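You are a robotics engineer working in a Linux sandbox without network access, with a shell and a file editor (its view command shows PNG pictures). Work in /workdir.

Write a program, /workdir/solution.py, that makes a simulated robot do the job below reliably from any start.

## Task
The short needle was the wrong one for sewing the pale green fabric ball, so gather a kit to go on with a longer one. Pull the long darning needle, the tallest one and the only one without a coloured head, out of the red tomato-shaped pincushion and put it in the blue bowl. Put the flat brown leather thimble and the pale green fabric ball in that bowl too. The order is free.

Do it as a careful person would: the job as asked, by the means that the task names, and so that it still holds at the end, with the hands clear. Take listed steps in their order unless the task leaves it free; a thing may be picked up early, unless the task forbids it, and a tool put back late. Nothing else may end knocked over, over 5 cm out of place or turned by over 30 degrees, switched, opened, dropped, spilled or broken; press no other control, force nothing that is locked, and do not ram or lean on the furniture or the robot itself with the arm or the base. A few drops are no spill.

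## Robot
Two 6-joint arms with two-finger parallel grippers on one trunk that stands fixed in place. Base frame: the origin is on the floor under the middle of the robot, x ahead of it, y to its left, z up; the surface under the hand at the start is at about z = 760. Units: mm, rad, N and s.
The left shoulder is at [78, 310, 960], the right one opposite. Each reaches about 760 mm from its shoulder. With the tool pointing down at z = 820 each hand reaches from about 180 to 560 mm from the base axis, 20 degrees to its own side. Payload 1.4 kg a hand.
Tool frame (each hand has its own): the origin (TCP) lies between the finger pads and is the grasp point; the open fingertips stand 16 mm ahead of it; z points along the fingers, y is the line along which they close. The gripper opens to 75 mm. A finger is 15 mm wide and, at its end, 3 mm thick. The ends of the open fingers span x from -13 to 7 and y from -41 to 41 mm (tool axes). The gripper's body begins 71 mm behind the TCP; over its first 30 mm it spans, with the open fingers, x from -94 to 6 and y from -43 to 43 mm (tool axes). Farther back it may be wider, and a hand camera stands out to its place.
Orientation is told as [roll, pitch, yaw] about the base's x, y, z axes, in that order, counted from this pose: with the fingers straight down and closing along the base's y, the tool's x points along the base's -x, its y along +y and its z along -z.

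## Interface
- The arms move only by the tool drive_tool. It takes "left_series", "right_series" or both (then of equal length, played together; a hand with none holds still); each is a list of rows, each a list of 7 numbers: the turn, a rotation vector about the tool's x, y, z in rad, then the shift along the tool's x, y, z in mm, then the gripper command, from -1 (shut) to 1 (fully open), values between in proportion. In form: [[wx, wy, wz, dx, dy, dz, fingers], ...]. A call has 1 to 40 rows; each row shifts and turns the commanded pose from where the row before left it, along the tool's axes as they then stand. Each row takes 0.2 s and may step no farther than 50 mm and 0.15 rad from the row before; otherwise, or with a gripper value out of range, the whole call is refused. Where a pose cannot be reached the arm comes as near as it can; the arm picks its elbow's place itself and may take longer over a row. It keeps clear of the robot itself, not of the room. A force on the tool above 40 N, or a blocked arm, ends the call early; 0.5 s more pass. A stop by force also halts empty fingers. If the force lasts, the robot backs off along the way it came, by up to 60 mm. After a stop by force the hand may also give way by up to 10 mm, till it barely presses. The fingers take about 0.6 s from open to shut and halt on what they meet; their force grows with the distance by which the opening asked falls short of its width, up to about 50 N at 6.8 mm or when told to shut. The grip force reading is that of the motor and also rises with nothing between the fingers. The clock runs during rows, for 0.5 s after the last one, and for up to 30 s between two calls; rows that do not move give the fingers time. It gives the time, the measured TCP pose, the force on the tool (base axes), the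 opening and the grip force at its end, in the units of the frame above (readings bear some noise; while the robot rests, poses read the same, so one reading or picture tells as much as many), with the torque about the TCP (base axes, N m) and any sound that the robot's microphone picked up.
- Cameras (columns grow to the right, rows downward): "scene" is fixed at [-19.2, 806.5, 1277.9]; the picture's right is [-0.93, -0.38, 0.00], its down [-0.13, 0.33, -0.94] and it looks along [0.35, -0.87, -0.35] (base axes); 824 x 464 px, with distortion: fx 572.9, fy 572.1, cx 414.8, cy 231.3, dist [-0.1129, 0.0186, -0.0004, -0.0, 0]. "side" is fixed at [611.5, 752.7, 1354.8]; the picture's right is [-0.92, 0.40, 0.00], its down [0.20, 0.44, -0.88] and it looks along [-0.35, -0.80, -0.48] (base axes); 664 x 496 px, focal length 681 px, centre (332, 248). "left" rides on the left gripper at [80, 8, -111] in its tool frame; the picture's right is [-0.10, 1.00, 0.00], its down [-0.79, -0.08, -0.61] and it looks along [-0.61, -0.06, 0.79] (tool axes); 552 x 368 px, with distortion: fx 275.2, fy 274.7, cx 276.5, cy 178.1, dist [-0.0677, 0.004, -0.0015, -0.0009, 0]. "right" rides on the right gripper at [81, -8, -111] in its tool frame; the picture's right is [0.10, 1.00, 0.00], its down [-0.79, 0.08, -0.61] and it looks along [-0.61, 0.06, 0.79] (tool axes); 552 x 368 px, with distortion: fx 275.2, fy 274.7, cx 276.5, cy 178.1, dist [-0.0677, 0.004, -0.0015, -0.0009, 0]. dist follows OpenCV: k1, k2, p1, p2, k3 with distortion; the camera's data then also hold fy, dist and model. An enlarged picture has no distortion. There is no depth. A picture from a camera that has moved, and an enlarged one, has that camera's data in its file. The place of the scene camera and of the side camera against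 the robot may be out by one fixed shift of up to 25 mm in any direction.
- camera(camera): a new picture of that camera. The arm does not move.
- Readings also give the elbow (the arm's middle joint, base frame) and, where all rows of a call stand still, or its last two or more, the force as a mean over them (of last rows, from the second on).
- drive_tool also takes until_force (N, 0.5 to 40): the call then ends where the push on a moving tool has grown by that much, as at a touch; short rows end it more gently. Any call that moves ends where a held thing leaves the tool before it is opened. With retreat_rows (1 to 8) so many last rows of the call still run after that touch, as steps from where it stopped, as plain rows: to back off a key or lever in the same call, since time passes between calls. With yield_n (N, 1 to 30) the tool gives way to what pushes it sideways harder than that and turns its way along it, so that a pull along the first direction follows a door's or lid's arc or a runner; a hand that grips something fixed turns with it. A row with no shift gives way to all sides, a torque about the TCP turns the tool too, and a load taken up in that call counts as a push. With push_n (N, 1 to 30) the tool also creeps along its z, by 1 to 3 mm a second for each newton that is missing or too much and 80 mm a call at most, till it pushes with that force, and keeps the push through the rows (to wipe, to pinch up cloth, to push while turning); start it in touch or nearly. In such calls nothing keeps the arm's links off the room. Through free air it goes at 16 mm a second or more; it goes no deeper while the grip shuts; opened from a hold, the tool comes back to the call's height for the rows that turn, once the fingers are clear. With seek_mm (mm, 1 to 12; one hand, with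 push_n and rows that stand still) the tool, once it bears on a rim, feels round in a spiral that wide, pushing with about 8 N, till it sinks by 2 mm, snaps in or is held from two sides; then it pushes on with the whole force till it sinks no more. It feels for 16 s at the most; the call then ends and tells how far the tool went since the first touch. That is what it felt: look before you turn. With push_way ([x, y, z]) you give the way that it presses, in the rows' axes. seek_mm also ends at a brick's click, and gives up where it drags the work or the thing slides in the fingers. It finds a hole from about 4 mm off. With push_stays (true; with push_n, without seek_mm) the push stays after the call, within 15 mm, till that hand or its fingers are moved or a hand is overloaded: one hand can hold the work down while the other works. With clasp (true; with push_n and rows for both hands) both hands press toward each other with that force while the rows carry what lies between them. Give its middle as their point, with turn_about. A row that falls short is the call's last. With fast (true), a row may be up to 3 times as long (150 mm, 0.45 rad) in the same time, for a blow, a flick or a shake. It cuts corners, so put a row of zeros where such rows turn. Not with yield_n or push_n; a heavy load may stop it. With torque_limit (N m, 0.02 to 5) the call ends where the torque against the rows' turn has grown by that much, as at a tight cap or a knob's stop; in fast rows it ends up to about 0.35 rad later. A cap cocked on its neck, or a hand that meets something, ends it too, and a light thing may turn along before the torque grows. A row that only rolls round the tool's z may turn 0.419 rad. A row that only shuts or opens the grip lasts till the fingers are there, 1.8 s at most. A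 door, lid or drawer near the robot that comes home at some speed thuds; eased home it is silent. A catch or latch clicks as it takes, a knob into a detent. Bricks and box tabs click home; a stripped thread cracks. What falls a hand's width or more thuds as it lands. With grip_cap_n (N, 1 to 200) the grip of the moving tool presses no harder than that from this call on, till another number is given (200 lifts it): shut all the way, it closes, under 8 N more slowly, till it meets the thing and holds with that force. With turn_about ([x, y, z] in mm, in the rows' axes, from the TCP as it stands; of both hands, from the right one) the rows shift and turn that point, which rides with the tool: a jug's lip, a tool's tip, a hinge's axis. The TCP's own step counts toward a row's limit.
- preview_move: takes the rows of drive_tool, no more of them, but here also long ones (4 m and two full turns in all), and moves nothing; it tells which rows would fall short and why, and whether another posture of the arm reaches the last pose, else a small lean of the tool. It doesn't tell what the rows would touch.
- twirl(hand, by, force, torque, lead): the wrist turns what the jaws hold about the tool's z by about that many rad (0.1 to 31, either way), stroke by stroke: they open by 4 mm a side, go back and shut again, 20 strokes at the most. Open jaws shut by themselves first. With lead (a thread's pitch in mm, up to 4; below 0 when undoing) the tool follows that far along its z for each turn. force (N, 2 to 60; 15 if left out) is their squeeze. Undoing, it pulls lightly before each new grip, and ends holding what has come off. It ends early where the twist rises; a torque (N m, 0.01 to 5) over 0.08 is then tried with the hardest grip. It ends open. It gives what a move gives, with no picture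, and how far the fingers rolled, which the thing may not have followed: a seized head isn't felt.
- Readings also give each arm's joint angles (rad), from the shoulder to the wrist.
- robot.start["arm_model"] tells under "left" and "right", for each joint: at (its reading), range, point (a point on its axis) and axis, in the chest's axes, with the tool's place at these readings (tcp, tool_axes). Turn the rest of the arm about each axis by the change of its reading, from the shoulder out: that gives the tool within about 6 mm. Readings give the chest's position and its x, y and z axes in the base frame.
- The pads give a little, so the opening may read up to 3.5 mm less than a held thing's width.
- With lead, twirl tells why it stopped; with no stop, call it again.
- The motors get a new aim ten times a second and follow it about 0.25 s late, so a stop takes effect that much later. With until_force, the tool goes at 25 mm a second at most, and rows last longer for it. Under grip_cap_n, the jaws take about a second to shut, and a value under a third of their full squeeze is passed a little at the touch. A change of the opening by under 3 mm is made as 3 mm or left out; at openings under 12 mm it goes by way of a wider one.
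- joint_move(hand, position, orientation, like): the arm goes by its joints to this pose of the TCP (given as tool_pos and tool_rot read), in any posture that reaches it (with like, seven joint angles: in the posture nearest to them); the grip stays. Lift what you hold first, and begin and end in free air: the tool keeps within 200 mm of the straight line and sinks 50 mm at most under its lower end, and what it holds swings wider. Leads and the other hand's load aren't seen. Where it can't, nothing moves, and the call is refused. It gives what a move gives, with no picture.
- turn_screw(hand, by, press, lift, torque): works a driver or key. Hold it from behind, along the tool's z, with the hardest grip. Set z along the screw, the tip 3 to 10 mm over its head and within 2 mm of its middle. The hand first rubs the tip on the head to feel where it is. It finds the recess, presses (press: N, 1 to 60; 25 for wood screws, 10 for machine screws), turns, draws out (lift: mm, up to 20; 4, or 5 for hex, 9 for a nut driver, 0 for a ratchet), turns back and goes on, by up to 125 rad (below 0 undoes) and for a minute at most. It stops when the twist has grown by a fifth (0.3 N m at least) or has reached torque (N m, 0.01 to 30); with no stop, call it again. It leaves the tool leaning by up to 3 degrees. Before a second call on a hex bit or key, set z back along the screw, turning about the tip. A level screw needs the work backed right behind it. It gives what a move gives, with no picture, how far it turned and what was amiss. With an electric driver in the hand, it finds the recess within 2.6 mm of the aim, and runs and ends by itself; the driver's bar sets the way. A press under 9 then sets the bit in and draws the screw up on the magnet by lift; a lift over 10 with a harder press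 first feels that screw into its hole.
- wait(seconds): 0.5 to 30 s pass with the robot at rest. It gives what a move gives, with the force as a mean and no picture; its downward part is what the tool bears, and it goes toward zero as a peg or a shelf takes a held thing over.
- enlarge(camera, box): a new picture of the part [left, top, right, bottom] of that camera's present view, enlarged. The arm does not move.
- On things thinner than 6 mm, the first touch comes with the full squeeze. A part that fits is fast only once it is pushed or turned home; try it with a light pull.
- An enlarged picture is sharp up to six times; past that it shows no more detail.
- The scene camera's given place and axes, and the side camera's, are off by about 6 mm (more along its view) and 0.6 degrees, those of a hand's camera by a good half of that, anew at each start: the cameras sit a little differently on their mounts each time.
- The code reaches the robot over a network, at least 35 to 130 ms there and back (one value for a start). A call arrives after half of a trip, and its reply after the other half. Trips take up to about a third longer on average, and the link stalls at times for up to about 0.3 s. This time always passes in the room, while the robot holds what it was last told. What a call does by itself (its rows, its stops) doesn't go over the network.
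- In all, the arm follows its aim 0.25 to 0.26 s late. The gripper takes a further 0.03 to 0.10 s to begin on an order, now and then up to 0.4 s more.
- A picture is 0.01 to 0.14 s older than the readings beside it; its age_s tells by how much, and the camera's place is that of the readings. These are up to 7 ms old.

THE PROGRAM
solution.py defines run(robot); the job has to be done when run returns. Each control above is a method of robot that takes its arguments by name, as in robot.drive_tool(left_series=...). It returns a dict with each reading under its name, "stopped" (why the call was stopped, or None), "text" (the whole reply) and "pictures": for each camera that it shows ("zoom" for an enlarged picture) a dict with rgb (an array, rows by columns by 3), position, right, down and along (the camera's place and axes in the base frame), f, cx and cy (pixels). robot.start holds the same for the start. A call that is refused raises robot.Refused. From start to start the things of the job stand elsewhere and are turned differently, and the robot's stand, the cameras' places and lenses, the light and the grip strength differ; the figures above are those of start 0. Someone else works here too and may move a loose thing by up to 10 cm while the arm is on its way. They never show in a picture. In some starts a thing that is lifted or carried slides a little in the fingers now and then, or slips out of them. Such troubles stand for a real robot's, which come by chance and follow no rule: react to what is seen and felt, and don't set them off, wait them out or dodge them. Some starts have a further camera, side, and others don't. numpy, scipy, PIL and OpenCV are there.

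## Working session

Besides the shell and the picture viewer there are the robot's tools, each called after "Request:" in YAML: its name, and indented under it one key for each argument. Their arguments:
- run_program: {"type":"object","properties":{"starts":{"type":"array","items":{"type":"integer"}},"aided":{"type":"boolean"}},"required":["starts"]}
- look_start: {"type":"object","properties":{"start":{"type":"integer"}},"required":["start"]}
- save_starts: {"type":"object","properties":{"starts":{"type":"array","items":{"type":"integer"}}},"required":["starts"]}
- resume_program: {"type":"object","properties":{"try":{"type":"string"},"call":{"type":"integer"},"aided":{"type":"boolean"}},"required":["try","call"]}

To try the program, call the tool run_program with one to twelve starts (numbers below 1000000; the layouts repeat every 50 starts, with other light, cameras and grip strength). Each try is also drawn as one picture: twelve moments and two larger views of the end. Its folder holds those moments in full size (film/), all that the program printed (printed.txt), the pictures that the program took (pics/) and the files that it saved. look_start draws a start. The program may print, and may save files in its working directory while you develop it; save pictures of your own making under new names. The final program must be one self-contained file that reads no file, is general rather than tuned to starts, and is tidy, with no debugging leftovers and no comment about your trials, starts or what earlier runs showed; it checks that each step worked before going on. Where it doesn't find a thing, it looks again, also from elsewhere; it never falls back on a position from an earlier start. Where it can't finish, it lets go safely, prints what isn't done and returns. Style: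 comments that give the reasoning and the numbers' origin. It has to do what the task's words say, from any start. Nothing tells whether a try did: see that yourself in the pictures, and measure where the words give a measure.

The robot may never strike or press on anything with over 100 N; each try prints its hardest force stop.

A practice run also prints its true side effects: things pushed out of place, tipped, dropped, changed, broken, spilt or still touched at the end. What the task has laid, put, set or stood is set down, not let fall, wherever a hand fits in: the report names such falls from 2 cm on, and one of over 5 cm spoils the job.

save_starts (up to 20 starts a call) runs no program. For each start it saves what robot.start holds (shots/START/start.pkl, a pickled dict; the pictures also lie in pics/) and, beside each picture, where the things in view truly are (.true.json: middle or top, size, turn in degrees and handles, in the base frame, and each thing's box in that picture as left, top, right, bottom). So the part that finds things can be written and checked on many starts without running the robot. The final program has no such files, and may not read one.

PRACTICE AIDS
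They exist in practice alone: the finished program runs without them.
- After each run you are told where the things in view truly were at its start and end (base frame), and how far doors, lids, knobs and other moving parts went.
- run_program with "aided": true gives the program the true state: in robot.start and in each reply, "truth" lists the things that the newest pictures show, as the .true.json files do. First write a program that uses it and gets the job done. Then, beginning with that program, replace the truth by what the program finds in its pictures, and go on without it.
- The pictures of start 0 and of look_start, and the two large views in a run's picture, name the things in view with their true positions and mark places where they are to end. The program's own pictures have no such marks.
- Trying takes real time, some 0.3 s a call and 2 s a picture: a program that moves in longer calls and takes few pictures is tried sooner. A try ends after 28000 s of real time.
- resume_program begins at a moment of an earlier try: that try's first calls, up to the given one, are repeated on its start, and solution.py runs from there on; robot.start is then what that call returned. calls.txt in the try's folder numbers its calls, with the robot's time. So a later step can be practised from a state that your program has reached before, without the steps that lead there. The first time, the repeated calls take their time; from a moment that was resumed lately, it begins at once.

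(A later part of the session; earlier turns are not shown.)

```bash
cd /workdir && cat src/c_find.py src/d_needle.py
```

```text
# ------------------------------------------------------------------------------ finding things

class Sighting:
    """Where a thing was seen: its middle, how clearly, and the way it lies if it is long."""

    def __init__(self, place, score, heading=0.0, whole=True):
        self.place, self.score, self.heading, self.whole = place, score, heading, whole


def distinct(sightings, merit):
    """The best sighting of each place, the best of all first."""
    best = []
    for sighting in sorted(sightings, key=merit, reverse=True):
        if sighting.score > 0.08 and all(apart(sighting.place, other.place) > 30 for other in best):
            best.append(sighting)
    return best


class Patch:
    """A region of a picture that stands out in some colour measure."""

    def __init__(self, view, contour, measure, free):
        self.view = view
        self.fill = cv2.contourArea(contour) / cv2.contourArea(cv2.convexHull(contour))
        self.outline = contour[:, 0].astype(float)
        along = np.roll(self.outline, -3, axis=0) - np.roll(self.outline, 3, axis=0)
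        outward = unit(along[:, ::-1] * [1, -1] + 1e-9) * np.sign(cv2.contourArea(contour, True))
        self.inner, self.outer = self.outline - 2 * outward, self.outline + 2.5 * outward
        self.true_edge = sample(free, self.outer) > 0.9     # not cut by hand or picture's edge
        self.step = sample(measure, self.inner) - sample(measure, self.outer)
        spokes = self.outline - self.outline.mean(axis=0)
        self.body = self.outline - np.array([0.2, 0.5, 0.8])[:, None, None] * spokes
        ring = self.outline + np.array([0.5, 1.0])[:, None, None] * spokes
        self.ring = ring[sample(free, ring) > 0.9]

    def inside(self, image):
        return np.median(sample(image, self.body))

    def plain_ground(self, hue):
        """1 where most of the surroundings have one hue, as the table has; less on patchwork."""
        around = sample(hue, self.ring) if len(self.ring) else np.zeros(1)
        return 0.35 + 0.65 * likeness(np.median(np.abs(around - np.median(around))), 0, 0.05)

    def sharpness(self):
        """The step in the measure that most of the outline shows."""
        return np.mean(np.minimum(self.step[self.true_edge], 1.5 * np.median(self.step[self.true_edge])))

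    def as_round(self, z):
        """Middle on the level z and the two half widths, were this a round thing."""
        rays = self.view.rays(cv2.convexHull(self.outline.astype(np.float32))[:, 0])
        facing = Rotation.align_vectors([UP], [unit(rays.mean(axis=0))])[0]
        local = facing.apply(rays)
        moments = cv2.moments((1000 * local[:, :2] / local[:, 2:]).astype(np.float32))
        ray = facing.inv().apply([moments["m10"], moments["m01"], 1000 * moments["m00"]])
        offset = ray * (z - self.view.eye[2]) / min(ray[2], -1e-3)
        half_widths = 2e-3 * np.sqrt(np.linalg.eigvalsh(second_moments(moments)))
        return self.view.eye + offset, half_widths * np.linalg.norm(offset)


def second_moments(moments):
    return np.array([[moments["mu20"], moments["mu11"]], [moments["mu11"], moments["mu02"]]]) / moments["m00"]


def in_work_area(place):
    return all(low < value < high for value, (low, high) in zip(place, WORK_AREA))


def patches(view, measure, levels, z, radius):
    """Regions of about that radius at height z, cut from the measure at each level in turn.

    No one threshold suits all lights, so all are tried and the shapes decide.
    """
    free = view.free()
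    for level in levels:
        mask = cv2.morphologyEx((measure > level) * free, cv2.MORPH_OPEN, np.ones((3, 3)))
        for contour in cv2.findContours(mask, cv2.RETR_LIST, cv2.CHAIN_APPROX_NONE)[0]:
            area = cv2.contourArea(contour, True)       # holes come with the other sign
            if area > -40:
                continue
            place = view.on_plane(contour[:, 0].mean(axis=0), z)[0]
            if in_work_area(place) and 0.35 < np.sqrt(-area / np.pi) / view.scale(place) / radius < 1.9:
                patch = Patch(view, contour, measure, free.astype(np.float32))
                if patch.true_edge.mean() > 0.3:
                    yield patch


def likeness(value, wanted, tolerance):
    return np.exp(-0.5 * ((value - wanted) / tolerance) ** 2)


def find_ball(view):
    """Round, of the ball's size, and greener than both the wood and the bowl."""
    red, green, blue = view.log_colours()
    measure = np.minimum(green - red + 0.1, green - blue + 0.02)
    measure = cv2.morphologyEx(measure, cv2.MORPH_CLOSE, np.ones((3, 3)))   # over its white threads
    for patch in patches(view, measure, np.arange(-0.12, 0.3, 0.03), TABLE + BALL_RADIUS, BALL_RADIUS):
        if patch.inside(green - blue) < 0.1 or patch.inside(green - red) < -0.05:
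            continue
        place, (narrow, wide) = patch.as_round(TABLE + BALL_RADIUS)
        score = (likeness(narrow, BALL_RADIUS - 0.7, 2.5) * likeness(wide, BALL_RADIUS + 0.5, 2.5)
                 * likeness(patch.fill, 0.97, 0.12) * min(patch.sharpness() / 0.12, 1.2)
                 * patch.plain_ground(red - green))
        yield Sighting(place, score, whole=patch.true_edge.mean() > 0.9)


def find_cushion(view):
    """Round, of the pincushion's size, and of a deeper red than anything on the quilt."""
    red, green, _ = view.log_colours()
    z = TABLE + CUSHION_HEIGHT / 2
    measure = cv2.morphologyEx(red - green, cv2.MORPH_CLOSE, np.ones((5, 5)))    # over its seams
    for patch in patches(view, measure, np.arange(0.6, 1.4, 0.1), z, CUSHION_RADIUS):
        place, (narrow, wide) = patch.as_round(z)
        score = (likeness(narrow, CUSHION_RADIUS - 4, 5) * likeness(wide, CUSHION_RADIUS + 1, 5)
                 * likeness(patch.fill, 1, 0.2) * min(patch.sharpness() / 0.5, 1.2))
        yield Sighting(place, score, whole=patch.true_edge.mean() > 0.9)


def thimble_shape(place, heading):
    """Points on the thimble: a sleeve, oval at its mouth and sewn flat at its other end."""
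    angles = np.arange(12) * np.pi / 6
    mouth = np.column_stack([np.full(12, -1.0), np.cos(angles), np.sin(angles)])
    seam = [(1, side, top) for side in (-0.85, 0.85) for top in (-0.2, 0.2)]
    points = np.vstack([mouth, seam]) * [THIMBLE_LENGTH, THIMBLE_WIDTH, THIMBLE_HEIGHT] / 2
    return place + points @ turn(np.radians(heading) * UP).T


def fit_thimble(view, brightness, place, heading):
    """Slide and turn the thimble's silhouette onto sharp edges; a shadow's edges are soft."""
    shifts = np.mgrid[-8:8.1:0.7, -8:8.1:0.7].reshape(2, -1).T * view.scale(place)
    fits = []
    for tried in heading + np.add.outer((0, 180), np.arange(-24, 25, 6)).ravel():
        outline = cv2.convexHull(view.pixels(thimble_shape(place, tried)).astype(np.float32))[:, 0]
        edges = np.tanh(edge_steps(brightness, np.vstack([outline, outline[0]]), shifts) / 0.2).mean(axis=1)
        fits.append((edges.max(), tried, *shifts[edges.argmax()]))
    edges, heading, *shift = max(fits)
    return edges, view.on_plane(view.pixels(place) + shift, place[2])[0], heading


def brown_oblongs(view, measure, levels, step):
    """Patches of the thimble's colour and size; `step` is a sharp edge's in this measure."""
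    red, green, blue = view.log_colours()
    z = TABLE + THIMBLE_HEIGHT / 2
    for patch in patches(view, measure, levels, z, 18):
        if patch.inside(red - blue) < 0.2 or not 0.05 < patch.inside(red - green) < 0.55:
            continue
        moments = cv2.moments(view.on_plane(patch.outline, z)[:, :2].astype(np.float32))
        place = np.array([moments["m10"] / moments["m00"], moments["m01"] / moments["m00"], z])
        variances, directions = np.linalg.eigh(second_moments(moments))
        width, length = np.sqrt(12 * variances)         # sides of the like rectangle
        # Its shadow and, seen aslant, its thickness add some mm to the outline.
        score = (likeness(length, THIMBLE_LENGTH + 2, 11) * likeness(width, THIMBLE_WIDTH, 7)
                 * likeness(patch.fill, 0.97, 0.25) * min(patch.sharpness() / step, 1)
                 * patch.plain_ground(red - green))
        yield Sighting(place, score, bearing(directions[:, 1]), patch.true_edge.mean() > 0.9)


def find_thimble(view):
    """A sharp-edged brown oblong of the thimble's size.

    Against the wood it stands out most by its lack of blue (the quilt's dark hem is
    purplish); where a shadow joins it, by its fuller colour.
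    """
    red, green, blue = view.log_colours()
    rough = [*brown_oblongs(view, -blue - 3 * np.maximum(blue - green, 0), -np.arange(2.4, 4.9, 0.1), 0.4),
             *brown_oblongs(view, red - blue, np.arange(0.25, 1.0, 0.05), 0.25)]
    for guess in distinct(rough, lambda sighting: sighting.score)[:4]:
        edges, place, heading = fit_thimble(view, blue, guess.place, guess.heading)
        body = view.pixels(np.vstack([place + f * (thimble_shape(place, heading) - place) for f in (0.3, 0.6)]))
        brown = np.mean((np.abs(sample(red - green, body) - 0.3) < 0.2) & (sample(green - blue, body) > 0.1))
        yield Sighting(place, guess.score ** 0.5 * max(edges, 0) ** 1.5 * brown ** 4, heading, guess.whole)


def fit_rim(view, guess):
    """The circle near a guess along which blueness falls off outward.

    Returns its middle and radius, and how many of its 60 spokes are in view and show an edge.
    The rim is bluer than wood, and lighter than the quilt's blue and its own outer wall.
    """
    red, _, blue = view.log_colours()
    spokes, radii = compass(np.arange(0, 360, 6)), np.arange(40, 82, 0.25)
    profiles = view.pixels(guess + radii[:, None, None] * spokes)
    shown = sample(view.free().astype(np.float32), profiles) > 0.9
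    values = np.array([sample(image, profiles) for image in (blue, blue - red)])
    # The step is taken over 2 mm, and is clear from 15 % on.
    steps = np.tanh((np.roll(values, 4, axis=1) - np.roll(values, -4, axis=1)).max(axis=0) / 0.15) * shown
    circles = np.mgrid[-6:6.1, -6:6.1, BOWL_RADIUS - 8:BOWL_RADIUS + 8.1:0.5].reshape(3, -1).T
    on_circle = np.searchsorted(radii, circles[:, 2:] + circles[:, :2] @ spokes[:, :2].T), np.arange(len(spokes))
    edges = steps[on_circle].sum(axis=1)
    x, y, radius = circles[edges >= edges.max() - 2].mean(axis=0)
    return guess + [x, y, 0], radius, shown[on_circle][edges.argmax()].sum(), edges.max()


def range_bowl(view, guess):
    """The rim's middle with its true distance, which its known size gives to about 1 %."""
    middle, radius, _, _ = fit_rim(view, guess)
    return view.eye + (middle - view.eye) * BOWL_RADIUS / radius


def find_bowl(view):
    """A sharp circle of the rim's size with blue inside; gives the rim's middle."""
    red, green, blue = view.log_colours()
    free = view.free().astype(np.float32)
    # A map of the rim's level in cells of 2 mm, and on it the look of a bowl round each cell.
    cells = np.stack(np.meshgrid(*(np.arange(low - 70, high + 70, 2.0) for low, high in WORK_AREA),
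                                 TABLE + BOWL_DEPTH, indexing="ij"), axis=-1)[:, :, 0]
    pixels = view.pixels(cells)
    shown = (sample(free, pixels) > 0.9).astype(np.float32)
    offsets = np.mgrid[-70:71:2.0, -70:71:2.0]
    distance = np.hypot(*offsets) + 1e-9
    disc, ring = (distance < BOWL_RADIUS - 6) * 1.0, likeness(distance, BOWL_RADIUS, 3)

    def mean_over(kernel, image):
        """Mean over the part in view; less than a third in view counts as a third."""
        return cv2.filter2D(image * shown, -1, kernel) / np.maximum(cv2.filter2D(shown, -1, np.abs(kernel)), np.abs(kernel).sum() / 3)

    blues = mean_over(disc, sample(np.float32((blue - red > 0.05) & (green - red > 0)), pixels))
    inward = 0
    for image in (blue, blue - red):
        slope = np.gradient(sample(image, pixels))
        slope = slope / (np.hypot(*slope) + 0.05) * cv2.erode(shown, np.ones((3, 3)))
        inward = inward - sum(mean_over(ring * offset / distance, part) for offset, part in zip(offsets, slope))
    looks = np.maximum(inward, 0) * blues ** 2
    peaks = np.flatnonzero((looks == cv2.dilate(looks, np.ones((15, 15)))) & (looks > 0.02))
    for peak in peaks[np.argsort(-looks.flat[peaks])[:3]]:
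        place, _, count, edges = fit_rim(view, cells.reshape(-1, 3)[peak])
        yield Sighting(place, (edges / max(count, 30)) ** 2 * blues.flat[peak] ** 2, whole=count > 33)


def find_in_bowl(view, bowl, name):
    """The ball or the thimble among the bowl's blue, by colour alone: one may half hide the other."""
    red, green, blue = view.log_colours()
    coloured = (green - blue > 0.1) & ((red - green < 0.08) if name == "ball" else (red - green > 0.14))
    inside = np.zeros(red.shape, np.uint8)
    cv2.fillConvexPoly(inside, view.pixels(bowl + (BOWL_RADIUS - 9) * compass(np.arange(0, 360, 10))).astype(np.int32), 1)
    mask = cv2.morphologyEx(coloured * inside * view.free(), cv2.MORPH_OPEN, np.ones((3, 3)))
    z = TABLE + BOWL_SECTION[1][0] + BULK[name][1]
    area = mask.sum() / view.scale(at_height(bowl, z)) ** 2
    note("in bowl", name, area)
    if area < 200:      # mm^2, a quarter of either thing
        return None
    return Sighting(view.on_plane(np.argwhere(mask).mean(axis=0)[::-1], z)[0], 1.0)


def bowl_shows(view, bowl):
    """Whether the picture is blue where the inner wall of a bowl at this place would be."""
    red, _, blue = view.log_colours()
    wall = view.pixels(np.vstack([at_height(bowl, TABLE + height) + radius * compass(np.arange(0, 360, 10))
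                                  for radius, height in zip(*BOWL_SECTION)][:-1]))
    shown = sample(view.free().astype(np.float32), wall) > 0.9
    note("bowl shows", shown.sum(), np.mean(sample(blue - red, wall[shown]) > 0))
    return np.sum(sample(blue - red, wall[shown]) > 0) >= 0.5 * shown.sum()


FINDERS = {"ball": find_ball, "pincushion": find_cushion, "thimble": find_thimble, "bowl": find_bowl}


# ------------------------------------------------------------------------------ finding the needle

class Streaks:
    """How much each pixel of a view looks like part of a needle, for each of 12 directions.

    Steel shows dark in one place and bright in the next, so all that counts is a thin
    stripe that differs in the same way from both its sides.
    """
    DIRECTIONS = 12

    def __init__(self, view, near):
        self.view = view
        colours = np.log(view.rgb.astype(np.float32) + 12)
        aside = max(2.0, 1.1 * view.scale(near))        # just clear of a needle 1 mm thick
        grid = np.mgrid[-12:13, -12:13][::-1].transpose(1, 2, 0)
        maps = []
        for angle in np.arange(self.DIRECTIONS) * np.pi / self.DIRECTIONS:
            along, across = grid @ [np.cos(angle), np.sin(angle)], grid @ [-np.sin(angle), np.cos(angle)]
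            strokes = [likeness(along, 0, aside) * likeness(across, at, 0.6) for at in (0, -aside, aside)]
            middle, one, other = (cv2.filter2D(colours, -1, s / s.sum()) for s in strokes)
            stripe = np.minimum(middle - one, middle - other).clip(0) + np.minimum(one - middle, other - middle).clip(0)
            # Saturated at a contrast of some 15 %, so that length counts rather than glare.
            maps.append(np.tanh(cv2.GaussianBlur(stripe.mean(axis=2), (0, 0), 0.8) / 0.12))
        self.maps = np.array(maps) * view.free()

    def along(self, lines):
        """The evidence at the points of straight lines, given as [..., point, xyz]."""
        pixels = self.view.pixels(lines)
        run = pixels[..., -1:, :] - pixels[..., :1, :]
        direction = np.round(np.arctan2(run[..., 1], run[..., 0]) / np.pi * self.DIRECTIONS) % self.DIRECTIONS
        where = np.broadcast_arrays(direction, pixels[..., 1], pixels[..., 0])
        return map_coordinates(self.maps, where, order=1)


def line_end(evidence):
    """Index at which a line that begins with clear evidence fades out."""
    return np.cumsum(evidence - 0.5 * np.median(evidence[:len(evidence) // 4])).argmax()


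def find_standing_needle(views, cushion):
    """Top end and upward direction of the tallest shaft in the pincushion, or None.

    The pins' heads end 17 mm over the cushion and the needle 36 mm, so a steep line that all
    views show from 10 to 30 mm over it can only be the needle.
    """
    level = cushion[2] + CUSHION_HEIGHT / 2 + 22
    streaks = [Streaks(view, at_height(cushion, level)) for view in views]
    rises = np.arange(-12.0, 9.0)

    def points(lines, rises):
        """Lines are given as x and y on the level and their two slopes."""
        flat = lines[..., None, :2] + lines[..., None, 2:] * rises[:, None]
        return np.concatenate([flat, np.broadcast_to(level + rises[:, None], flat[..., :1].shape)], axis=-1)

    def support(lines):
        each = np.array([s.along(points(lines, rises)) for s in streaks])
        halves = [each[..., :10].mean(axis=-1), each[..., 10:].mean(axis=-1)]
        return np.exp(np.log(np.concatenate(halves) + 0.02).mean(axis=0))

    # Where on the level do all views see a streak? Try every lean up to 35 degrees from there.
    spots = at_height(cushion, level) + np.pad(np.mgrid[-50:50:0.4, -50:50:0.4].T, ((0, 0), (0, 0), (0, 1)))
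    common = np.prod([sample(s.maps.max(axis=0), s.view.pixels(spots)) for s in streaks], axis=0)
    peaks = np.flatnonzero(common == cv2.dilate(common, np.ones((3, 3))))
    spots = spots.reshape(-1, 3)[peaks[np.argsort(-common.flat[peaks])[:150]], :2]
    slopes = np.mgrid[-0.7:0.71:0.05, -0.7:0.71:0.05].reshape(2, -1).T
    lines = np.concatenate(np.broadcast_arrays(spots[:, None], slopes), axis=-1).reshape(-1, 4)
    fits = [minimize(lambda line: -support(line), line, method="Nelder-Mead",
                     options={"initial_simplex": line + np.diag([0.5, 0.5, 0.04, 0.04, 0])[:, :4],
                              "xatol": 0.01, "fatol": 0.002})
            for line in lines[np.argsort(-support(lines))[:6]]]
    best = min(fits, key=lambda fit: fit.fun)
    shaft = points(best.x, np.arange(-12.0, 40.0, 0.5))
    top = shaft[line_end(np.mean([s.along(shaft) for s in streaks], axis=0))]
    if -best.fun < 0.25 or top[2] < level + 5:
        return None
    return top, unit(shaft[-1] - shaft[0])


def find_shaft(view, root, toward, sideways, play):
    """The needle near where one view should show it: its clearness, and its root and far end.

    The expected line runs from `root` to `toward`; each end may be off `sideways` by `play`.
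    """
    streaks = Streaks(view, root)
    offsets = np.mgrid[-play:play:0.25, -2:2.1:0.5].reshape(2, -1).T.cumsum(axis=1)
    ends = np.array([root, toward]) + offsets[:, :, None] * sideways
    evidence = streaks.along(np.linspace(ends[:, 0], ends[:, 1], 40, axis=1))
    support = np.sqrt(evidence[:, :20].mean(axis=1) * evidence[:, 20:].mean(axis=1))
    root, toward = ends[support.argmax()]
    shaft = root + unit(toward - root) * np.arange(0, NEEDLE_LENGTH, 0.5)[:, None]
    return support.max(), shaft[line_end(streaks.along(shaft))]


def find_lying_needle(view, middle, radius):
    """A straight streak of the needle's length, lying level with `middle` and within `radius` of it."""
    streaks = Streaks(view, middle)
    near = np.zeros(view.rgb.shape[:2], np.uint8)
    cv2.fillConvexPoly(near, view.pixels(middle + radius * compass(np.arange(0, 360, 10))).astype(np.int32), 1)
    third = view.scale(middle) * NEEDLE_LENGTH / 3
    pieces = cv2.HoughLinesP((streaks.maps.max(axis=0) > 0.4) * near, 1, np.pi / 360, int(third / 2),
                             minLineLength=third, maxLineGap=third / 5)
    if pieces is None:
        return None
    ends = view.on_plane(pieces.reshape(-1, 2), middle[2]).reshape(-1, 2, 3)
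    headings = bearing((ends[:, 1] - ends[:, 0]).T)[:, None] + np.arange(-3, 3.1, 0.5)
    ways = compass(headings.ravel())
    lines = np.repeat(ends.mean(axis=1), headings.shape[1], axis=0)[:, None] + np.arange(-70, 71)[:, None] * ways[:, None]
    # A needle ends; the mat's edge and the quilt's seams go on beyond its length.
    pattern = np.r_[np.full(12, -1 / 24), np.zeros(6), np.full(55, 1 / 55), np.zeros(6), np.full(12, -1 / 24)]
    scores = correlate1d(streaks.along(lines), pattern, axis=1, mode="constant")
    line, point = np.unravel_index(scores.argmax(), scores.shape)
    note("lying needle", scores.max(), lines[line, point], bearing(ways[line]), len(pieces))
    return Sighting(lines[line, point], scores.max(), bearing(ways[line])) if scores.max() > 0.4 else None
```

```bash
cd /workdir && cat src/e_arm.py src/f_plan.py
```

```text
# ------------------------------------------------------------------------------ the arms

class Arm:
    """One arm, spoken to in calibrated poses: `p` is its TCP and `R` its tool axes."""
    JOINTS = [0, 1, 3, 4, 5, 6]     # of the seven angles told, the third never moves

    def __init__(self, robot, side):
        self.robot, self.side = robot, side
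        self.outward = 1 if side == "left" else -1
        self.skew, self.lift = np.eye(3), 0.0       # the readings' error, till it is measured
        self.calibrated = self.parked = False
        self.read(robot.start)
        self.aim, self.opening = self.reading, FULL_OPENING

        self.first_picture = picture = robot.start["pictures"][side]
        axes = np.array([picture["right"], picture["down"], picture["along"]]).T
        self.camera_place = self.R.T @ (picture["position"] - self.p)
        self.camera_axes = self.R.T @ Rotation.from_matrix(axes).as_matrix()

        model, chest = robot.start["arm_model"][side], np.array(robot.start["chest position"])
        self.zero, self.ranges, self.pivots, self.joint_axes = (
            np.array(model[key])[self.JOINTS] for key in ("at", "range", "point", "axis"))
        self.pivots = self.pivots + chest
        self.home = np.array(model["tcp"]) + chest, Rotation.from_matrix(np.array(model["tool_axes"]).T).as_matrix()

    def read(self, reply):
        self.reading = np.array(reply[f"{self.side}_tool_pos"]), from_angles(reply[f"{self.side}_tool_rot"])
        self.width = reply[f"{self.side}_grip_width"]
        note("~", setattr(self, "squeeze", reply[f"{self.side}_grasp_force"]))

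    @property
    def p(self):
        return self.reading[0] + self.lift * UP

    @property
    def R(self):
        return self.skew @ self.reading[1]

    def facing(self, point):
        """Heading from the shoulder to a point."""
        return bearing(point - self.pivots[0])

    def reaches(self, places, attitudes, spare):
        """Which of these poses the arm reaches with so many mm to spare (damped least squares)."""
        places = places - self.lift * UP + spare * unit((places - self.pivots[0]) * [1, 1, 0])
        attitudes = self.skew.T @ attitudes
        low, high = (self.ranges + [0.06, -0.06]).T
        angles = np.tile(self.zero, (len(places), 1))
        for _ in range(25):
            rotation, offset, axes, pivots = np.tile(np.eye(3), (len(places), 1, 1)), 0.0, [], []
            for axis, pivot, angle in zip(unit(self.joint_axes), self.pivots, (angles - self.zero).T):
                axes.append(rotation @ axis)
                pivots.append(rotation @ pivot + offset)
                rotation = rotation @ turn(angle[:, None] * axis)
                offset = pivots[-1] - rotation @ pivot
            tcp, axes = rotation @ self.home[0] + offset, np.array(axes)
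            # A radian counts as 200 mm, about the hand's length.
            error = np.hstack([places - tcp, 200 * turn_between(rotation @ self.home[1], attitudes)])
            slopes = np.concatenate([np.cross(axes, tcp - pivots), 200 * axes], axis=2).transpose(1, 0, 2)
            step = np.linalg.solve(slopes @ slopes.transpose(0, 2, 1) + 25 * np.eye(6),
                                   slopes @ error[..., None])[..., 0]
            angles = np.clip(angles + step / np.maximum(1, np.abs(step).max(axis=1, keepdims=True) / 0.5), low, high)
        return np.linalg.norm(error, axis=1) < 1

    def play(self, rows, **options):
        """Run rows, with the fingers as last set. Returns why the call was stopped, if it was."""
        fingers = 2 * self.opening / FULL_OPENING - 1
        series = [[*map(float, row), fingers] for row in rows]
        reply = self.robot.drive_tool(**{f"{self.side}_series": series}, **options)
        self.read(reply)
        self.parked = False
        # After a stop or a shortfall the robot goes on from about where the tool is.
        if reply["stopped"] or any("out of reach" in key for key in reply):
            self.aim = self.reading
        return reply["stopped"]

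    def drive(self, shift, rotation=np.zeros(3), speed=120.0):
        """Shift and turn the commanded pose, easing in and out: a sudden end sets the hand swaying."""
        seconds = max(np.linalg.norm(shift) / speed, np.linalg.norm(rotation) / 0.4)
        count = int(np.clip(np.ceil(seconds / 0.2) + 1, 2, 40))
        (place, axes), rows = self.aim, []
        for share in np.diff(-np.cos(np.linspace(0, np.pi, count + 1))) / 2:
            rows.append(np.r_[axes.T @ rotation, axes.T @ shift] * share)
            axes = turn(rotation * share) @ axes
        self.aim = place + shift, axes
        return self.play(rows)

    def move(self, place, axes=None, speed=120.0):
        """Go straight to a pose; friction leaves the tool a few mm short of it."""
        rotation = np.zeros(3) if axes is None else turn_between(self.aim[1], self.skew.T @ axes)
        return self.drive(place - self.lift * UP - self.aim[0], rotation, speed)

    def creep(self, place, tolerance):
        """Go to a place exactly, by asking again for what the readings show to be missing."""
        for _ in range(4):
            if np.linalg.norm(place - self.p) < tolerance:
                break
            stopped = self.drive(place - self.p, speed=30)
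            if stopped:
                return stopped
        return None

    def touch_down(self, lowest):
        """Sink till the fingers stand on something, or the TCP is at this height; rest there lightly.

        A stop on force would often come in free air, as joint friction swings the reading by
        10 N. But the arm gives by 3 mm per N, so a touch shows in the tool's staying behind:
        by more than the friction's lag (up to 16 mm), and by most of the last step.
        """
        while self.p[2] > lowest:
            before = self.p[2]
            stopped = self.drive(-8 * UP, speed=20)
            note("step", before - self.p[2], self.reading[0][2] - self.aim[0][2])
            if stopped:
                return stopped
            if self.reading[0][2] - self.aim[0][2] > 16 and before - self.p[2] < 2:
                break
        return self.drive((self.reading[0][2] - 4 - self.aim[0][2]) * UP, speed=40)

    def grip(self, opening, force=SQUEEZE):
        self.opening = opening
        return self.play(np.zeros((4, 6)), grip_cap_n=force)

    def rest(self):
        """Let the hand come to rest; its sway blurs the camera's place but hardly shows in the readings."""
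        self.read(self.robot.wait(seconds=0.5))

    def look(self):
        self.rest()
        return View(self.robot.camera(camera=self.side)["pictures"][self.side], self)

    def look_closely(self, middle, half_width):
        """An enlarged picture that takes in `half_width` mm to each side of a point."""
        self.rest()
        whole = View(self.first_picture, self)
        size = np.array(whole.rgb.shape[1::-1])
        half = size / 2 * np.clip(2 * half_width * whole.scale(middle) / size[0], 0.2, 0.95)
        centre = np.clip(whole.pixels(middle), half, size - half)
        box = np.r_[centre - half, centre + half].round().astype(int).tolist()
        return View(self.robot.enlarge(camera=self.side, box=box)["pictures"]["zoom"], self)

    def recalibrate(self, views, doubt_degrees, doubt_height):
        """Correct the views, and with them the arm's idea of its readings' error; returns whether it could."""
        correction = adjust_views(views, doubt_degrees, doubt_height)
        if correction:
            self.skew, self.lift = correction[0] @ self.skew, self.lift + correction[1]
        note("skew", self.side, correction is not None, np.degrees(turn_between(np.eye(3), self.skew)), self.lift)
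        return correction is not None


# ------------------------------------------------------------------------------ planning poses

def hand_points(opening):
    """Points on the outside of the fingers, the gripper's body and the camera (tool frame)."""
    body = list(product((6, -44, -94), (-43, 0, 43), (-71, -101)))
    camera = list(product((60, 105), (-30, 30), (-90, -130)))
    return np.vstack([finger_points(opening, 1), finger_points(opening, -1), body, camera])


def relief(things, points, margin):
    """Height of the table, or of the things on it widened by `margin`, under each point."""
    heights = np.full(points.shape[:-1], TABLE)
    for name, thing in things.items():
        distance = apart(points, thing.place)
        if name == "bowl":
            radius, top = BOWL_RADIUS, TABLE + np.interp(distance + margin, *BOWL_SECTION)
        else:
            radius, top = BULK[name][0], thing.place[2] + BULK[name][1]
        heights = np.where(distance < radius + margin, np.maximum(heights, top), heights)
    return heights


def lowest_poses(things, spots, attitudes, points, margin=4.0):
    """For each attitude, the TCP over its spot at which the first of the tool's points lands."""
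    placed = spots[:, None] + points @ attitudes.transpose(0, 2, 1)
    return spots + (relief(things, placed, margin) - placed[..., 2]).max(axis=1, keepdims=True) * UP


def cheapest_reachable(arm, places, attitudes, costs, hover):
    """The cheapest pose that the arm reaches both as it is and `hover` (a vector) from it.

    An arm stretched to its last 35 mm moves jerkily, which counts 8 against a pose.
    """
    best, order = (np.inf, None), np.argsort(costs)
    for batch in np.array_split(order, len(order) // 200 + 1):
        if costs[batch[0]] >= best[0]:
            break
        just, easily = (arm.reaches(places[batch], attitudes[batch], spare)
                        & arm.reaches(places[batch] + hover, attitudes[batch], spare) for spare in (8, 35))
        totals = np.where(just, costs[batch] + 8 * ~easily, np.inf)
        if totals.min() < best[0]:
            index = batch[totals.argmin()]
            best = totals.min(), (places[index], attitudes[index])
    return best[1]


def plan_look(arm, place):
    """A pose above the things that points at a place, which then shows clear of the fingers."""
    tilts = np.arange(0, 51, 5)
    attitudes = attitude(arm.facing(place), tilts)
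    fingers = attitudes[:, :, 2]
    places = place + fingers * (TRAVEL + 15 - place[2]) / fingers[:, 2:]
    return cheapest_reachable(arm, places, attitudes, 0.2 * np.abs(tilts - 10), 0.0)


def plan_pick(arm, name, thing, others):
    """The pose for taking a thing off the table, its fingertips level and clear of the others."""
    facing = arm.facing(thing.place)
    swings, tilts = np.mgrid[-110:111:5, 0:46:5].reshape(2, -1)
    skews = askew(facing + swings, thing.heading) * (name != "ball")
    attitudes = attitude(facing + swings, tilts)
    spots = thing.place - attitudes @ GRIPS[name].hold
    hand = hand_points(GRIPS[name].opening)
    places = lowest_poses({}, spots, attitudes, hand)
    in_the_way = lowest_poses(others, spots, attitudes, hand)[:, 2] - places[:, 2]
    costs = 0.4 * np.abs(tilts - GRIPS[name].tilt) + 0.06 * np.abs(swings) + 0.8 * skews + 4 * in_the_way
    return cheapest_reachable(arm, places, attitudes, np.where(skews < 30, costs, np.inf), CARRY * UP)


def plan_needle_grip(arm, top, up, things):
    """The pose with the needle's top flat between the pads and the fingers across it.

    The more the needle stands off from the fingers, the flatter it can be laid down later.
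    """
    swings, angles = np.mgrid[-60:61:10, 20:61:5].reshape(2, -1)
    ahead = compass(arm.facing(top) + swings)
    ahead = unit(ahead - (ahead @ up)[:, None] * up)
    cos, sin = np.cos(np.radians(angles))[:, None], np.sin(np.radians(angles))[:, None]
    x, z = -sin * up - cos * ahead, -cos * up + sin * ahead
    attitudes = np.stack([x, np.cross(z, x), z], axis=-1)
    places = top - NEEDLE_OVERLAP * up - attitudes @ NEEDLE_HOLD
    tilts = np.degrees(np.arccos(-z[:, 2]))
    clear = lowest_poses(things, places, attitudes, hand_points(NEEDLE_OPENING), 10)[:, 2] < places[:, 2]
    # Beyond 45 degrees of tilt the camera hangs as low as the fingertips.
    costs = np.where(clear & (tilts < 45), -angles + 0.2 * np.abs(swings) + 0.5 * tilts, np.inf)
    return cheapest_reachable(arm, places, attitudes, costs, (PULL + 10) * up)


def plan_set_down(arm, outline, middle, things):
    """The pose that brings a held outline lowest near `middle`, with room to open the fingers."""
    facing = arm.facing(middle)
    # With more roll than this, a light thing may stay lying on the lower finger.
    swings, tilts, rolls = np.mgrid[-110:111:10, -20:51:10, -16:17:8].reshape(3, -1)
    shifts = np.vstack([np.zeros(3), *(r * compass(np.arange(0, 360, 45)) for r in (8, 16))])
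    attitudes = np.repeat(attitude(facing + swings, tilts, rolls), len(shifts), axis=0)
    held = outline.mean(axis=0)
    spots = middle + np.tile(shifts, (len(swings), 1)) - attitudes @ held
    places = lowest_poses(things, spots, attitudes, np.vstack([outline, hand_points(arm.width + LET_GO)]))
    turns = np.degrees(np.linalg.norm(turn_between(arm.R, attitudes), axis=1))
    slants = np.degrees(np.arccos(np.minimum(-attitudes[:, 2, 2], 1)))
    costs = (places + attitudes @ held)[:, 2] + 0.04 * turns + 0.1 * np.maximum(slants - 25, 0)
    costs = np.where(turns < 150, costs, np.inf).reshape(-1, len(shifts))
    lowest = np.arange(len(costs)) * len(shifts) + costs.argmin(axis=1)
    return cheapest_reachable(arm, places[lowest], attitudes[lowest], costs.min(axis=1), CARRY * UP)


def outline_of(name, thing):
    """Points on the outside of a thing as it lies."""
    if name == "ball":
        return thing.place + BALL_RADIUS * unit(np.array([d for d in product((-1.0, 0, 1), repeat=3) if any(d)]))
    return thimble_shape(thing.place, thing.heading)
```

```bash
cd /workdir && cat src/g_job.py
```

```text
# ------------------------------------------------------------------------------ the job

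# Places to look from, for the left hand (the right one mirrors them): x, y, z, heading, tilt.
# The survey's three face the quilt alike and lie well apart, as the calibration needs.
SURVEY = (300, 170, 1000, -10, 10), (380, 150, 970, -10, 25), (350, 40, 980, -20, 20)
NEARER_QUILT = (440, 130, 960, -10, 35), (420, 10, 970, -25, 35)
SEARCH = ((240, 190, 950, -10, 0), (260, 30, 950, -35, 0), (320, 320, 950, 0, 10),
          (430, 240, 930, 0, 25), (430, 60, 930, -25, 30))
PARK = 270, 400, 990, 0, 0
CLEARLY = 0.3           # a finder's score for a thing seen from close by; look-alikes stay below
ATTEMPTS = 6

Load = namedtuple("Load", "arm name outline")       # a held thing; the outline is in the tool frame


def best_sightings(name, views):
    """Different places where the views show a thing, the best agreed first."""
    seen = [list(FINDERS[name](view)) for view in views]

    def agreement(sighting):
        return sighting.score * (1 + sighting.whole) + sum(
            max((s.score for s in others if apart(s.place, sighting.place) < 20), default=0) for others in seen)

    return distinct(sum(seen, []), agreement)


def needle_shows(arm, outline, asides=(0,)):
    """Whether the needle stands out from the fingertips, at one of these distances from their middle."""
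    needle = arm.p + outline @ arm.R.T
    root, point = needle[np.abs(outline[:, 0] - TIP_X - 3).argmin()], needle[-1]
    view = arm.look_closely((root + point) / 2, 45)
    roots = root + np.outer(asides, arm.R[:, 1])
    clearness = [find_shaft(view, start, start + 0.7 * (point - root), arm.R[:, 1], play=3)[0] for start in roots]
    note("in hand", clearness)
    return max(clearness) > 0.5


class Job:
    def __init__(self, robot):
        self.arms = [Arm(robot, side) for side in ("left", "right")]
        self.things = {}            # the latest sighting of each thing, by name
        self.load = None
        self.needle_drawn = False   # set once the needle has been seen in the fingers
        # One camera hardly tells how far off the needle is, so each miss is followed by
        # a try deeper or shallower; the pads take an error of about 10 either way.
        self.needle_depths = cycle((0, 9, -9))

    # -------------------------------------------------------------------------- getting about

    def check(self, stopped):
        """To be called on the result of each move: is the load still there, and did the move end well?"""
        if self.load:
            arm, name, outline = self.load
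            # The fingers read shut on the needle. But a move stops where a load leaves, so look then.
            held = (not stopped or needle_shows(arm, outline)) if name == "needle" else arm.width > EMPTY
            if not held:
                self.load = None
                self.things[name] = Sighting(at_height(arm.p, TABLE + BULK[name][1]), 0.0)
                raise Trouble(f"the {name} is not in the fingers")
        if stopped:
            raise Trouble(stopped)

    def travel(self, arm, place, axes):
        """Move above the things, first straight up if the hand is down among them."""
        if arm.p[2] < TRAVEL - 15:
            self.check(arm.move(at_height(arm.p, TRAVEL)))
        if not self.load:
            arm.opening = FULL_OPENING
        self.check(arm.move(place, axes))

    def visit(self, arm, x, y, z, heading, tilt):
        self.travel(arm, np.array([x, y * arm.outward, z]), attitude(heading * arm.outward, tilt))

    def park(self, arm):
        if not arm.parked:
            self.visit(arm, *PARK)
            arm.parked = True

    def take_turn(self, arm):
        """Make way for this arm, and calibrate it if it has not worked yet."""
        for other in self.arms:
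            if other is not arm:
                self.park(other)
        if not arm.calibrated:
            self.calibrate(arm)

    def look_from(self, arm, outlooks):
        views = []
        for outlook in outlooks:
            self.visit(arm, *outlook)
            views.append(arm.look())
        return views

    def calibrate(self, arm):
        """Measure the errors of the camera's mount and of the readings, and note what is in view."""
        views = self.look_from(arm, SURVEY)
        offset = find_camera_offset(views)
        if offset is not None:
            arm.camera_place = arm.camera_place + offset
            for view in views:
                view.eye = view.eye + view.tool @ offset
        if not arm.recalibrate(views, doubt_degrees=4, doubt_height=8):
            views = views[1:] + self.look_from(arm, NEARER_QUILT)
            arm.recalibrate(views, doubt_degrees=4, doubt_height=8)
        note("offset", offset)
        arm.calibrated = True
        for name in FINDERS:
            found = best_sightings(name, views)
            note("survey", name, [(s.place, s.score) for s in found[:3]])
            if found and found[0].score > 0.5 and name not in self.things:
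                self.things[name] = found[0]

    def handiest(self, *places):
        """The loaded arm, or else the one with the shorter way to the farthest of these places."""
        if self.load:
            return self.load.arm
        return min(self.arms, key=lambda arm: max(apart(place, arm.pivots[0]) for place in places))

    # -------------------------------------------------------------------------- finding

    def sight(self, view, name, near):
        """Note a thing if the view shows it clearly near a place."""
        found = [s for s in best_sightings(name, [view]) if apart(s.place, near) < 140]
        note("sight", name, [(s.place, s.score, s.heading, s.whole) for s in found[:3]])
        found = next((s for s in found if s.score > CLEARLY), None)
        if found:
            self.things[name] = found
        return found

    def inspect(self, arm, name, place):
        """Look at a place from close above, and again if the thing lies off to one side."""
        for _ in range(3):
            pose = plan_look(arm, place)
            if pose is None:
                return None
            self.take_turn(arm)
            self.travel(arm, *pose)
            thing = self.sight(arm.look(), name, place)
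            if thing is None or (thing.whole and apart(thing.place, place) < 35):
                break
            place = thing.place
        return thing

    def leads(self, name):
        """Places worth a close look: where the thing was last, then what wider searches show."""
        if name in self.things:
            yield self.things[name].place
        for outlooks, arm in product((SURVEY, SEARCH), [self.load.arm] if self.load else self.arms[::-1]):
            self.take_turn(arm)
            yield from (s.place for s in best_sightings(name, self.look_from(arm, outlooks))[:2])

    def locate(self, name):
        """Find a thing; returns the arm that is to deal with it, now above it."""
        for place in self.leads(name):
            arm = self.handiest(place, self.things["bowl"].place) if "bowl" in self.things else self.handiest(place)
            if self.inspect(arm, name, place):
                return arm
        raise Missing(f"the {name} is nowhere to be seen")

    def others(self, *names):
        return {name: thing for name, thing in self.things.items() if name not in names}

    def in_bowl(self, arm, name):
        """Look into the bowl for a thing."""
        if not self.inspect(arm, "bowl", self.things["bowl"].place):
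            arm = self.locate("bowl")
        bowl = self.things["bowl"].place
        if name == "needle":
            floor = at_height(bowl, TABLE + BOWL_SECTION[1][0] + 1)
            found = find_lying_needle(arm.look_closely(floor, 75), floor, 40)
        else:
            found = find_in_bowl(arm.look(), bowl, name)
        if found:
            self.things[name] = found
        return found is not None

    # -------------------------------------------------------------------------- taking

    def aim_at(self, arm, name):
        """Bring the hand over a thing on the table, turned to take it; returns the pose to go down to."""
        for _ in range(4):
            thing = self.things[name]
            pose = plan_pick(arm, name, thing, self.others(name))
            if pose is None:
                raise Trouble(f"the {name} is out of reach")
            place, axes = pose
            self.travel(arm, at_height(place, TRAVEL), axes)
            self.check(arm.move(place + CARRY * UP, speed=60))
            # Seen with the hand already turned, most of the readings' error drops out of the aim.
            seen = self.sight(arm.look(), name, thing.place)
            if seen is None:
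                raise Trouble(f"the {name} is no longer where it was")
            if seen.whole and apart(seen.place, thing.place) < 15 and askew(seen.heading, thing.heading) < 15:
                return place + seen.place - thing.place, axes
        raise Trouble(f"the pictures disagree on where the {name} lies")

    def centre_on(self, arm, name, place, axes):
        """Sink to just above the thing and correct the sideways aim; returns the place to go down to.

        If the thing seems to wander sideways as the hand sinks, the hand has a roll that its
        readings don't show. Left alone, that would put one finger on the thing.
        """
        far, high = self.things[name], arm.p[2]
        arm.opening = GRIPS[name].opening
        self.check(arm.move(place + 28 * UP, speed=50))
        near = self.sight(arm.look(), name, far.place)
        if near is None:        # the fingers may hide it
            return place
        if apart(near.place, far.place) > 20:
            raise Trouble(f"the {name} is no longer where it was")
        across = axes[:, 1]
        wander = (near.place - far.place) @ across
        roll = np.clip(wander / (arm.p[2] - high), -0.14, 0.14)
        arm.skew = turn(roll * np.cross(UP, across)) @ arm.skew
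        aside = (wander - roll * (arm.p[2] - near.place[2])) * across
        note("centre", name, "wander", wander, "roll", np.degrees(roll), "aside", aside @ across, "along", (near.place - far.place) @ axes[:, 0], high - arm.p[2])
        self.things[name] = Sighting(far.place + aside, far.score, far.heading)
        self.check(arm.move(place + aside + 28 * UP, axes, speed=30))
        return place + aside

    def pick_up(self, arm, name):
        """Take a thing off the table."""
        for _ in range(3):
            place = self.centre_on(arm, name, *self.aim_at(arm, name))
            self.check(arm.creep(place + HEIGHT_DOUBT * UP, 2.0) or arm.touch_down(place[2] - HEIGHT_DOUBT))
            note("touch", name, arm.p - place)
            # The table gives a truer height than the pictures. A wrong height has also put the
            # aim out, by three quarters as much, so after a large correction aim again.
            error = np.clip(place[2] - arm.p[2], -HEIGHT_DOUBT, HEIGHT_DOUBT)
            arm.lift += error
            if abs(error) < 7:
                break
        else:
            raise Trouble(f"the fingers did not get down beside the {name}")
        arm.grip(0.0)
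        note("grip", name, arm.width, arm.squeeze, arm.p - place)
        if not EMPTY < arm.width < GRIPS[name].opening - 10:
            arm.grip(GRIPS[name].opening)
            raise Trouble(f"the fingers did not close on the {name}")
        self.load = Load(arm, name, (outline_of(name, self.things.pop(name)) - place) @ arm.R)
        self.check(arm.move(arm.p + CARRY * UP, speed=50))

    def measure_needle(self, arm):
        """The standing needle's top and direction, from enlarged pictures taken 50 mm apart."""
        cushion = self.things["pincushion"].place
        heading = arm.facing(cushion)
        middle, views = at_height(cushion, TRAVEL + 10) - 20 * compass(heading), []
        for aside in (50, 0, -50):
            self.travel(arm, middle + aside * compass(heading + 90), attitude(heading, 30))
            views.append(arm.look_closely(cushion + 30 * UP, 70))
        levelled = arm.recalibrate(views, doubt_degrees=2, doubt_height=6)
        needle = find_standing_needle(views, cushion)
        if needle is None:
            raise Trouble("the pictures show no needle in the pincushion")
        top, up = needle
        note("needle", top, up)
        # All distances are as wrong as the steps between the pictures, by up to 8 %.
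        # The needle's height over the cloth is the better yardstick, unless it has been moved.
        scale = (NEEDLE_TOP - CLOTH) / (top[2] - CLOTH)
        if levelled and abs(scale - 1) < 0.12:
            top = views[1].eye + scale * (top - views[1].eye)
            arm.lift += NEEDLE_TOP - top[2]
            top = at_height(top, NEEDLE_TOP)
        note("scaled", top, arm.lift)
        return top, up

    def pull_needle(self, arm):
        """Take the needle by its top and draw it out along its own line."""
        top, up = self.measure_needle(arm)
        pose = plan_needle_grip(arm, top, up, self.others("pincushion"))
        if pose is None:
            raise Trouble("the needle is out of reach")
        place, axes = pose
        self.travel(arm, place + 55 * up, axes)
        arm.opening = NEEDLE_OPENING
        self.check(arm.move(place + 28 * up, speed=30))
        # One more look, now from the side and with the hand turned as it will grip.
        view = arm.look_closely(top - 5 * up, 45)
        clearness, end = find_shaft(view, top - 28 * up, top - 4 * up, view.axes[:, 0], play=10)
        note("shaft", clearness, (end - top) @ axes, "tilt", np.degrees(np.arccos(-axes[2, 2])), bearing(axes[:, 2]))
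        if clearness < 0.5 or np.linalg.norm(end - top) > 14:
            raise Trouble("the needle is no longer where it was")
        end = end + next(self.needle_depths) * unit(end - view.eye)
        place = place + end - top
        self.check(arm.drive(place + 8 * up - arm.p, speed=30) or arm.creep(place, 1.2))
        note("at needle", (arm.p - place) @ axes)
        arm.grip(0.0, FULL_SQUEEZE)
        note("squeeze", arm.squeeze)
        outline = (end - np.linspace(0, NEEDLE_LENGTH, 7)[:, None] * up - arm.p) @ arm.R * [1, 0, 1]
        stopped = arm.drive((PULL + 10) * up, speed=25)         # 10 go into turning the friction round
        if stopped or not needle_shows(arm, outline):
            arm.grip(NEEDLE_OPENING)
            raise Trouble(stopped or "the needle did not come with the fingers")
        self.load, self.needle_drawn = Load(arm, "needle", outline), True
        note("pulled", (arm.p - place - PULL * up) @ axes, arm.squeeze)

    def take(self, name):
        if name != "needle":
            self.pick_up(self.locate(name), name)
        elif self.needle_drawn:
            raise Missing("the needle has fallen, and is too thin to be pinched off the table")
        else:
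            self.pull_needle(self.locate("pincushion"))

    # -------------------------------------------------------------------------- putting

    def bring_over(self, middle):
        """Carry the load to just above the rim's height over a place; returns the pose to go down to."""
        arm, name, outline = self.load
        pose = plan_set_down(arm, outline, middle, self.things)
        if pose is None:
            return None
        place, axes = pose
        lowest = (np.vstack([outline, hand_points(arm.width)]) @ axes[2]).min()
        hover = at_height(place, TABLE + BOWL_DEPTH + OVER_RIM[name] - lowest)
        if arm.p[2] > hover[2] + 45:        # from over the pincushion: clear its pins first
            self.check(arm.move(at_height(hover, arm.p[2]), axes, speed=80))
        elif arm.p[2] < TABLE + CARRY - lowest - 20:
            self.check(arm.move(at_height(arm.p, TABLE + CARRY - lowest), speed=50))
        self.check(arm.move(hover, axes, speed=80))
        return place

    def lower(self, place):
        """Go down to where the load is about to land."""
        arm = self.load.arm
        self.check(arm.move(place + 24 * UP, speed=40) or arm.drive(place + 12 * UP - arm.p, speed=30))

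    def release(self, place):
        """Set the load down without pressing, which would tip the bowl; open a little and draw back."""
        arm, name, outline = self.load
        self.check(arm.drive(place + UP - arm.p, speed=20))
        note("down", name, arm.p - place, "middle z", (arm.p + arm.R @ outline.mean(axis=0))[2], arm.width, arm.squeeze)
        self.load = None
        self.things[name] = Sighting(at_height(arm.p + arm.R @ outline.mean(axis=0), TABLE + BULK[name][1]), 0.0)
        arm.grip(arm.width + LET_GO)
        # The needle sinks into the soft pads and may stay in one; a light pinch frees it.
        for _ in range(3):
            if name != "needle" or not needle_shows(arm, outline, (-LET_GO / 2, LET_GO / 2)):
                break
            arm.grip(0.0, force=5)
            arm.grip(LET_GO)
        self.check(arm.move(place + CARRY * UP, speed=50))

    def lay_aside(self):
        """Lay the load on free table, as near the middle as may be, where both hands reach."""
        spots = np.array([(x, y, TABLE) for y in sorted(range(-240, 241, 30), key=abs) for x in (420, 380)], float)
        for spot in spots[relief(self.things, spots, 60) == TABLE]:
            place = self.bring_over(spot)
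            if place is not None:
                self.lower(place)
                return self.release(place)
        raise Trouble("there is no free place within reach")

    def put_in_bowl(self):
        """Carry the load to the bowl, following that if it has been moved, and set it down in it."""
        arm, name, _ = self.load
        for _ in range(4):
            bowl = self.things["bowl"]
            place = self.bring_over(bowl.place)
            if place is None:
                self.lay_aside()
                raise Trouble(f"the {arm.side} hand does not reach the bowl")
            view = arm.look()
            seen = self.sight(view, "bowl", bowl.place)
            if seen is None:
                self.locate("bowl")
            elif apart(seen.place, bowl.place) < 20:
                # The rim's size tells the hand's height over it better than the readings do.
                rim = range_bowl(view, seen.place)
                note("rim", seen.place - rim)
                arm.lift += seen.place[2] - rim[2]
                seen.place = at_height(rim, seen.place[2])
                place = place + seen.place - bowl.place
                note("set down", name, place - seen.place, "axes z", arm.R[:, 2], "x", arm.R[:, 0])
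                self.lower(place)
                if bowl_shows(arm.look(), seen.place):
                    return self.release(place)
                self.check(arm.move(place + CARRY * UP, speed=50))
        raise Trouble("the bowl does not stay in its place")

    # -------------------------------------------------------------------------- the whole

    def try_to_bring(self, name):
        """Go on with one thing from wherever it is now, till it is seen in the bowl."""
        if not self.load:
            if "bowl" not in self.things:
                self.locate("bowl")
            bowl = self.things["bowl"].place
            near = name in self.things and apart(self.things[name].place, bowl) < 2 * BOWL_RADIUS
            if near and self.in_bowl(self.handiest(bowl), name):
                return
            self.take(name)
        arm = self.load.arm
        self.put_in_bowl()
        if not self.in_bowl(arm, name):
            raise Trouble("it does not show in the bowl")

    def bring(self, name):
        """Get one thing into the bowl, starting over after each mishap; returns whether it is there."""
        searches = 0
        for attempt in range(ATTEMPTS):
            try:
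                self.try_to_bring(name)
                return True
            except Trouble as trouble:
                print(f"{name}, attempt {attempt + 1}: {trouble}")
                note("TROUBLE", name, trouble)
                searches += isinstance(trouble, Missing)
                if searches == 2:
                    break
        if self.load:
            self.lay_aside()
        return False


def run(robot):
    job = Job(robot)
    job.take_turn(job.arms[0])
    # The needle goes first, to lie flat on the bowl's floor. One thing may be in
    # the way of another, so whatever is still missing gets a second round.
    missing = ["needle", "thimble", "ball"]
    for _ in range(2):
        missing = [name for name in missing if not job.bring(name)]
    for arm in job.arms:
        job.park(arm)
    print(f"Not in the bowl: {', '.join(missing)}." if missing else "All three things are in the bowl.")
```

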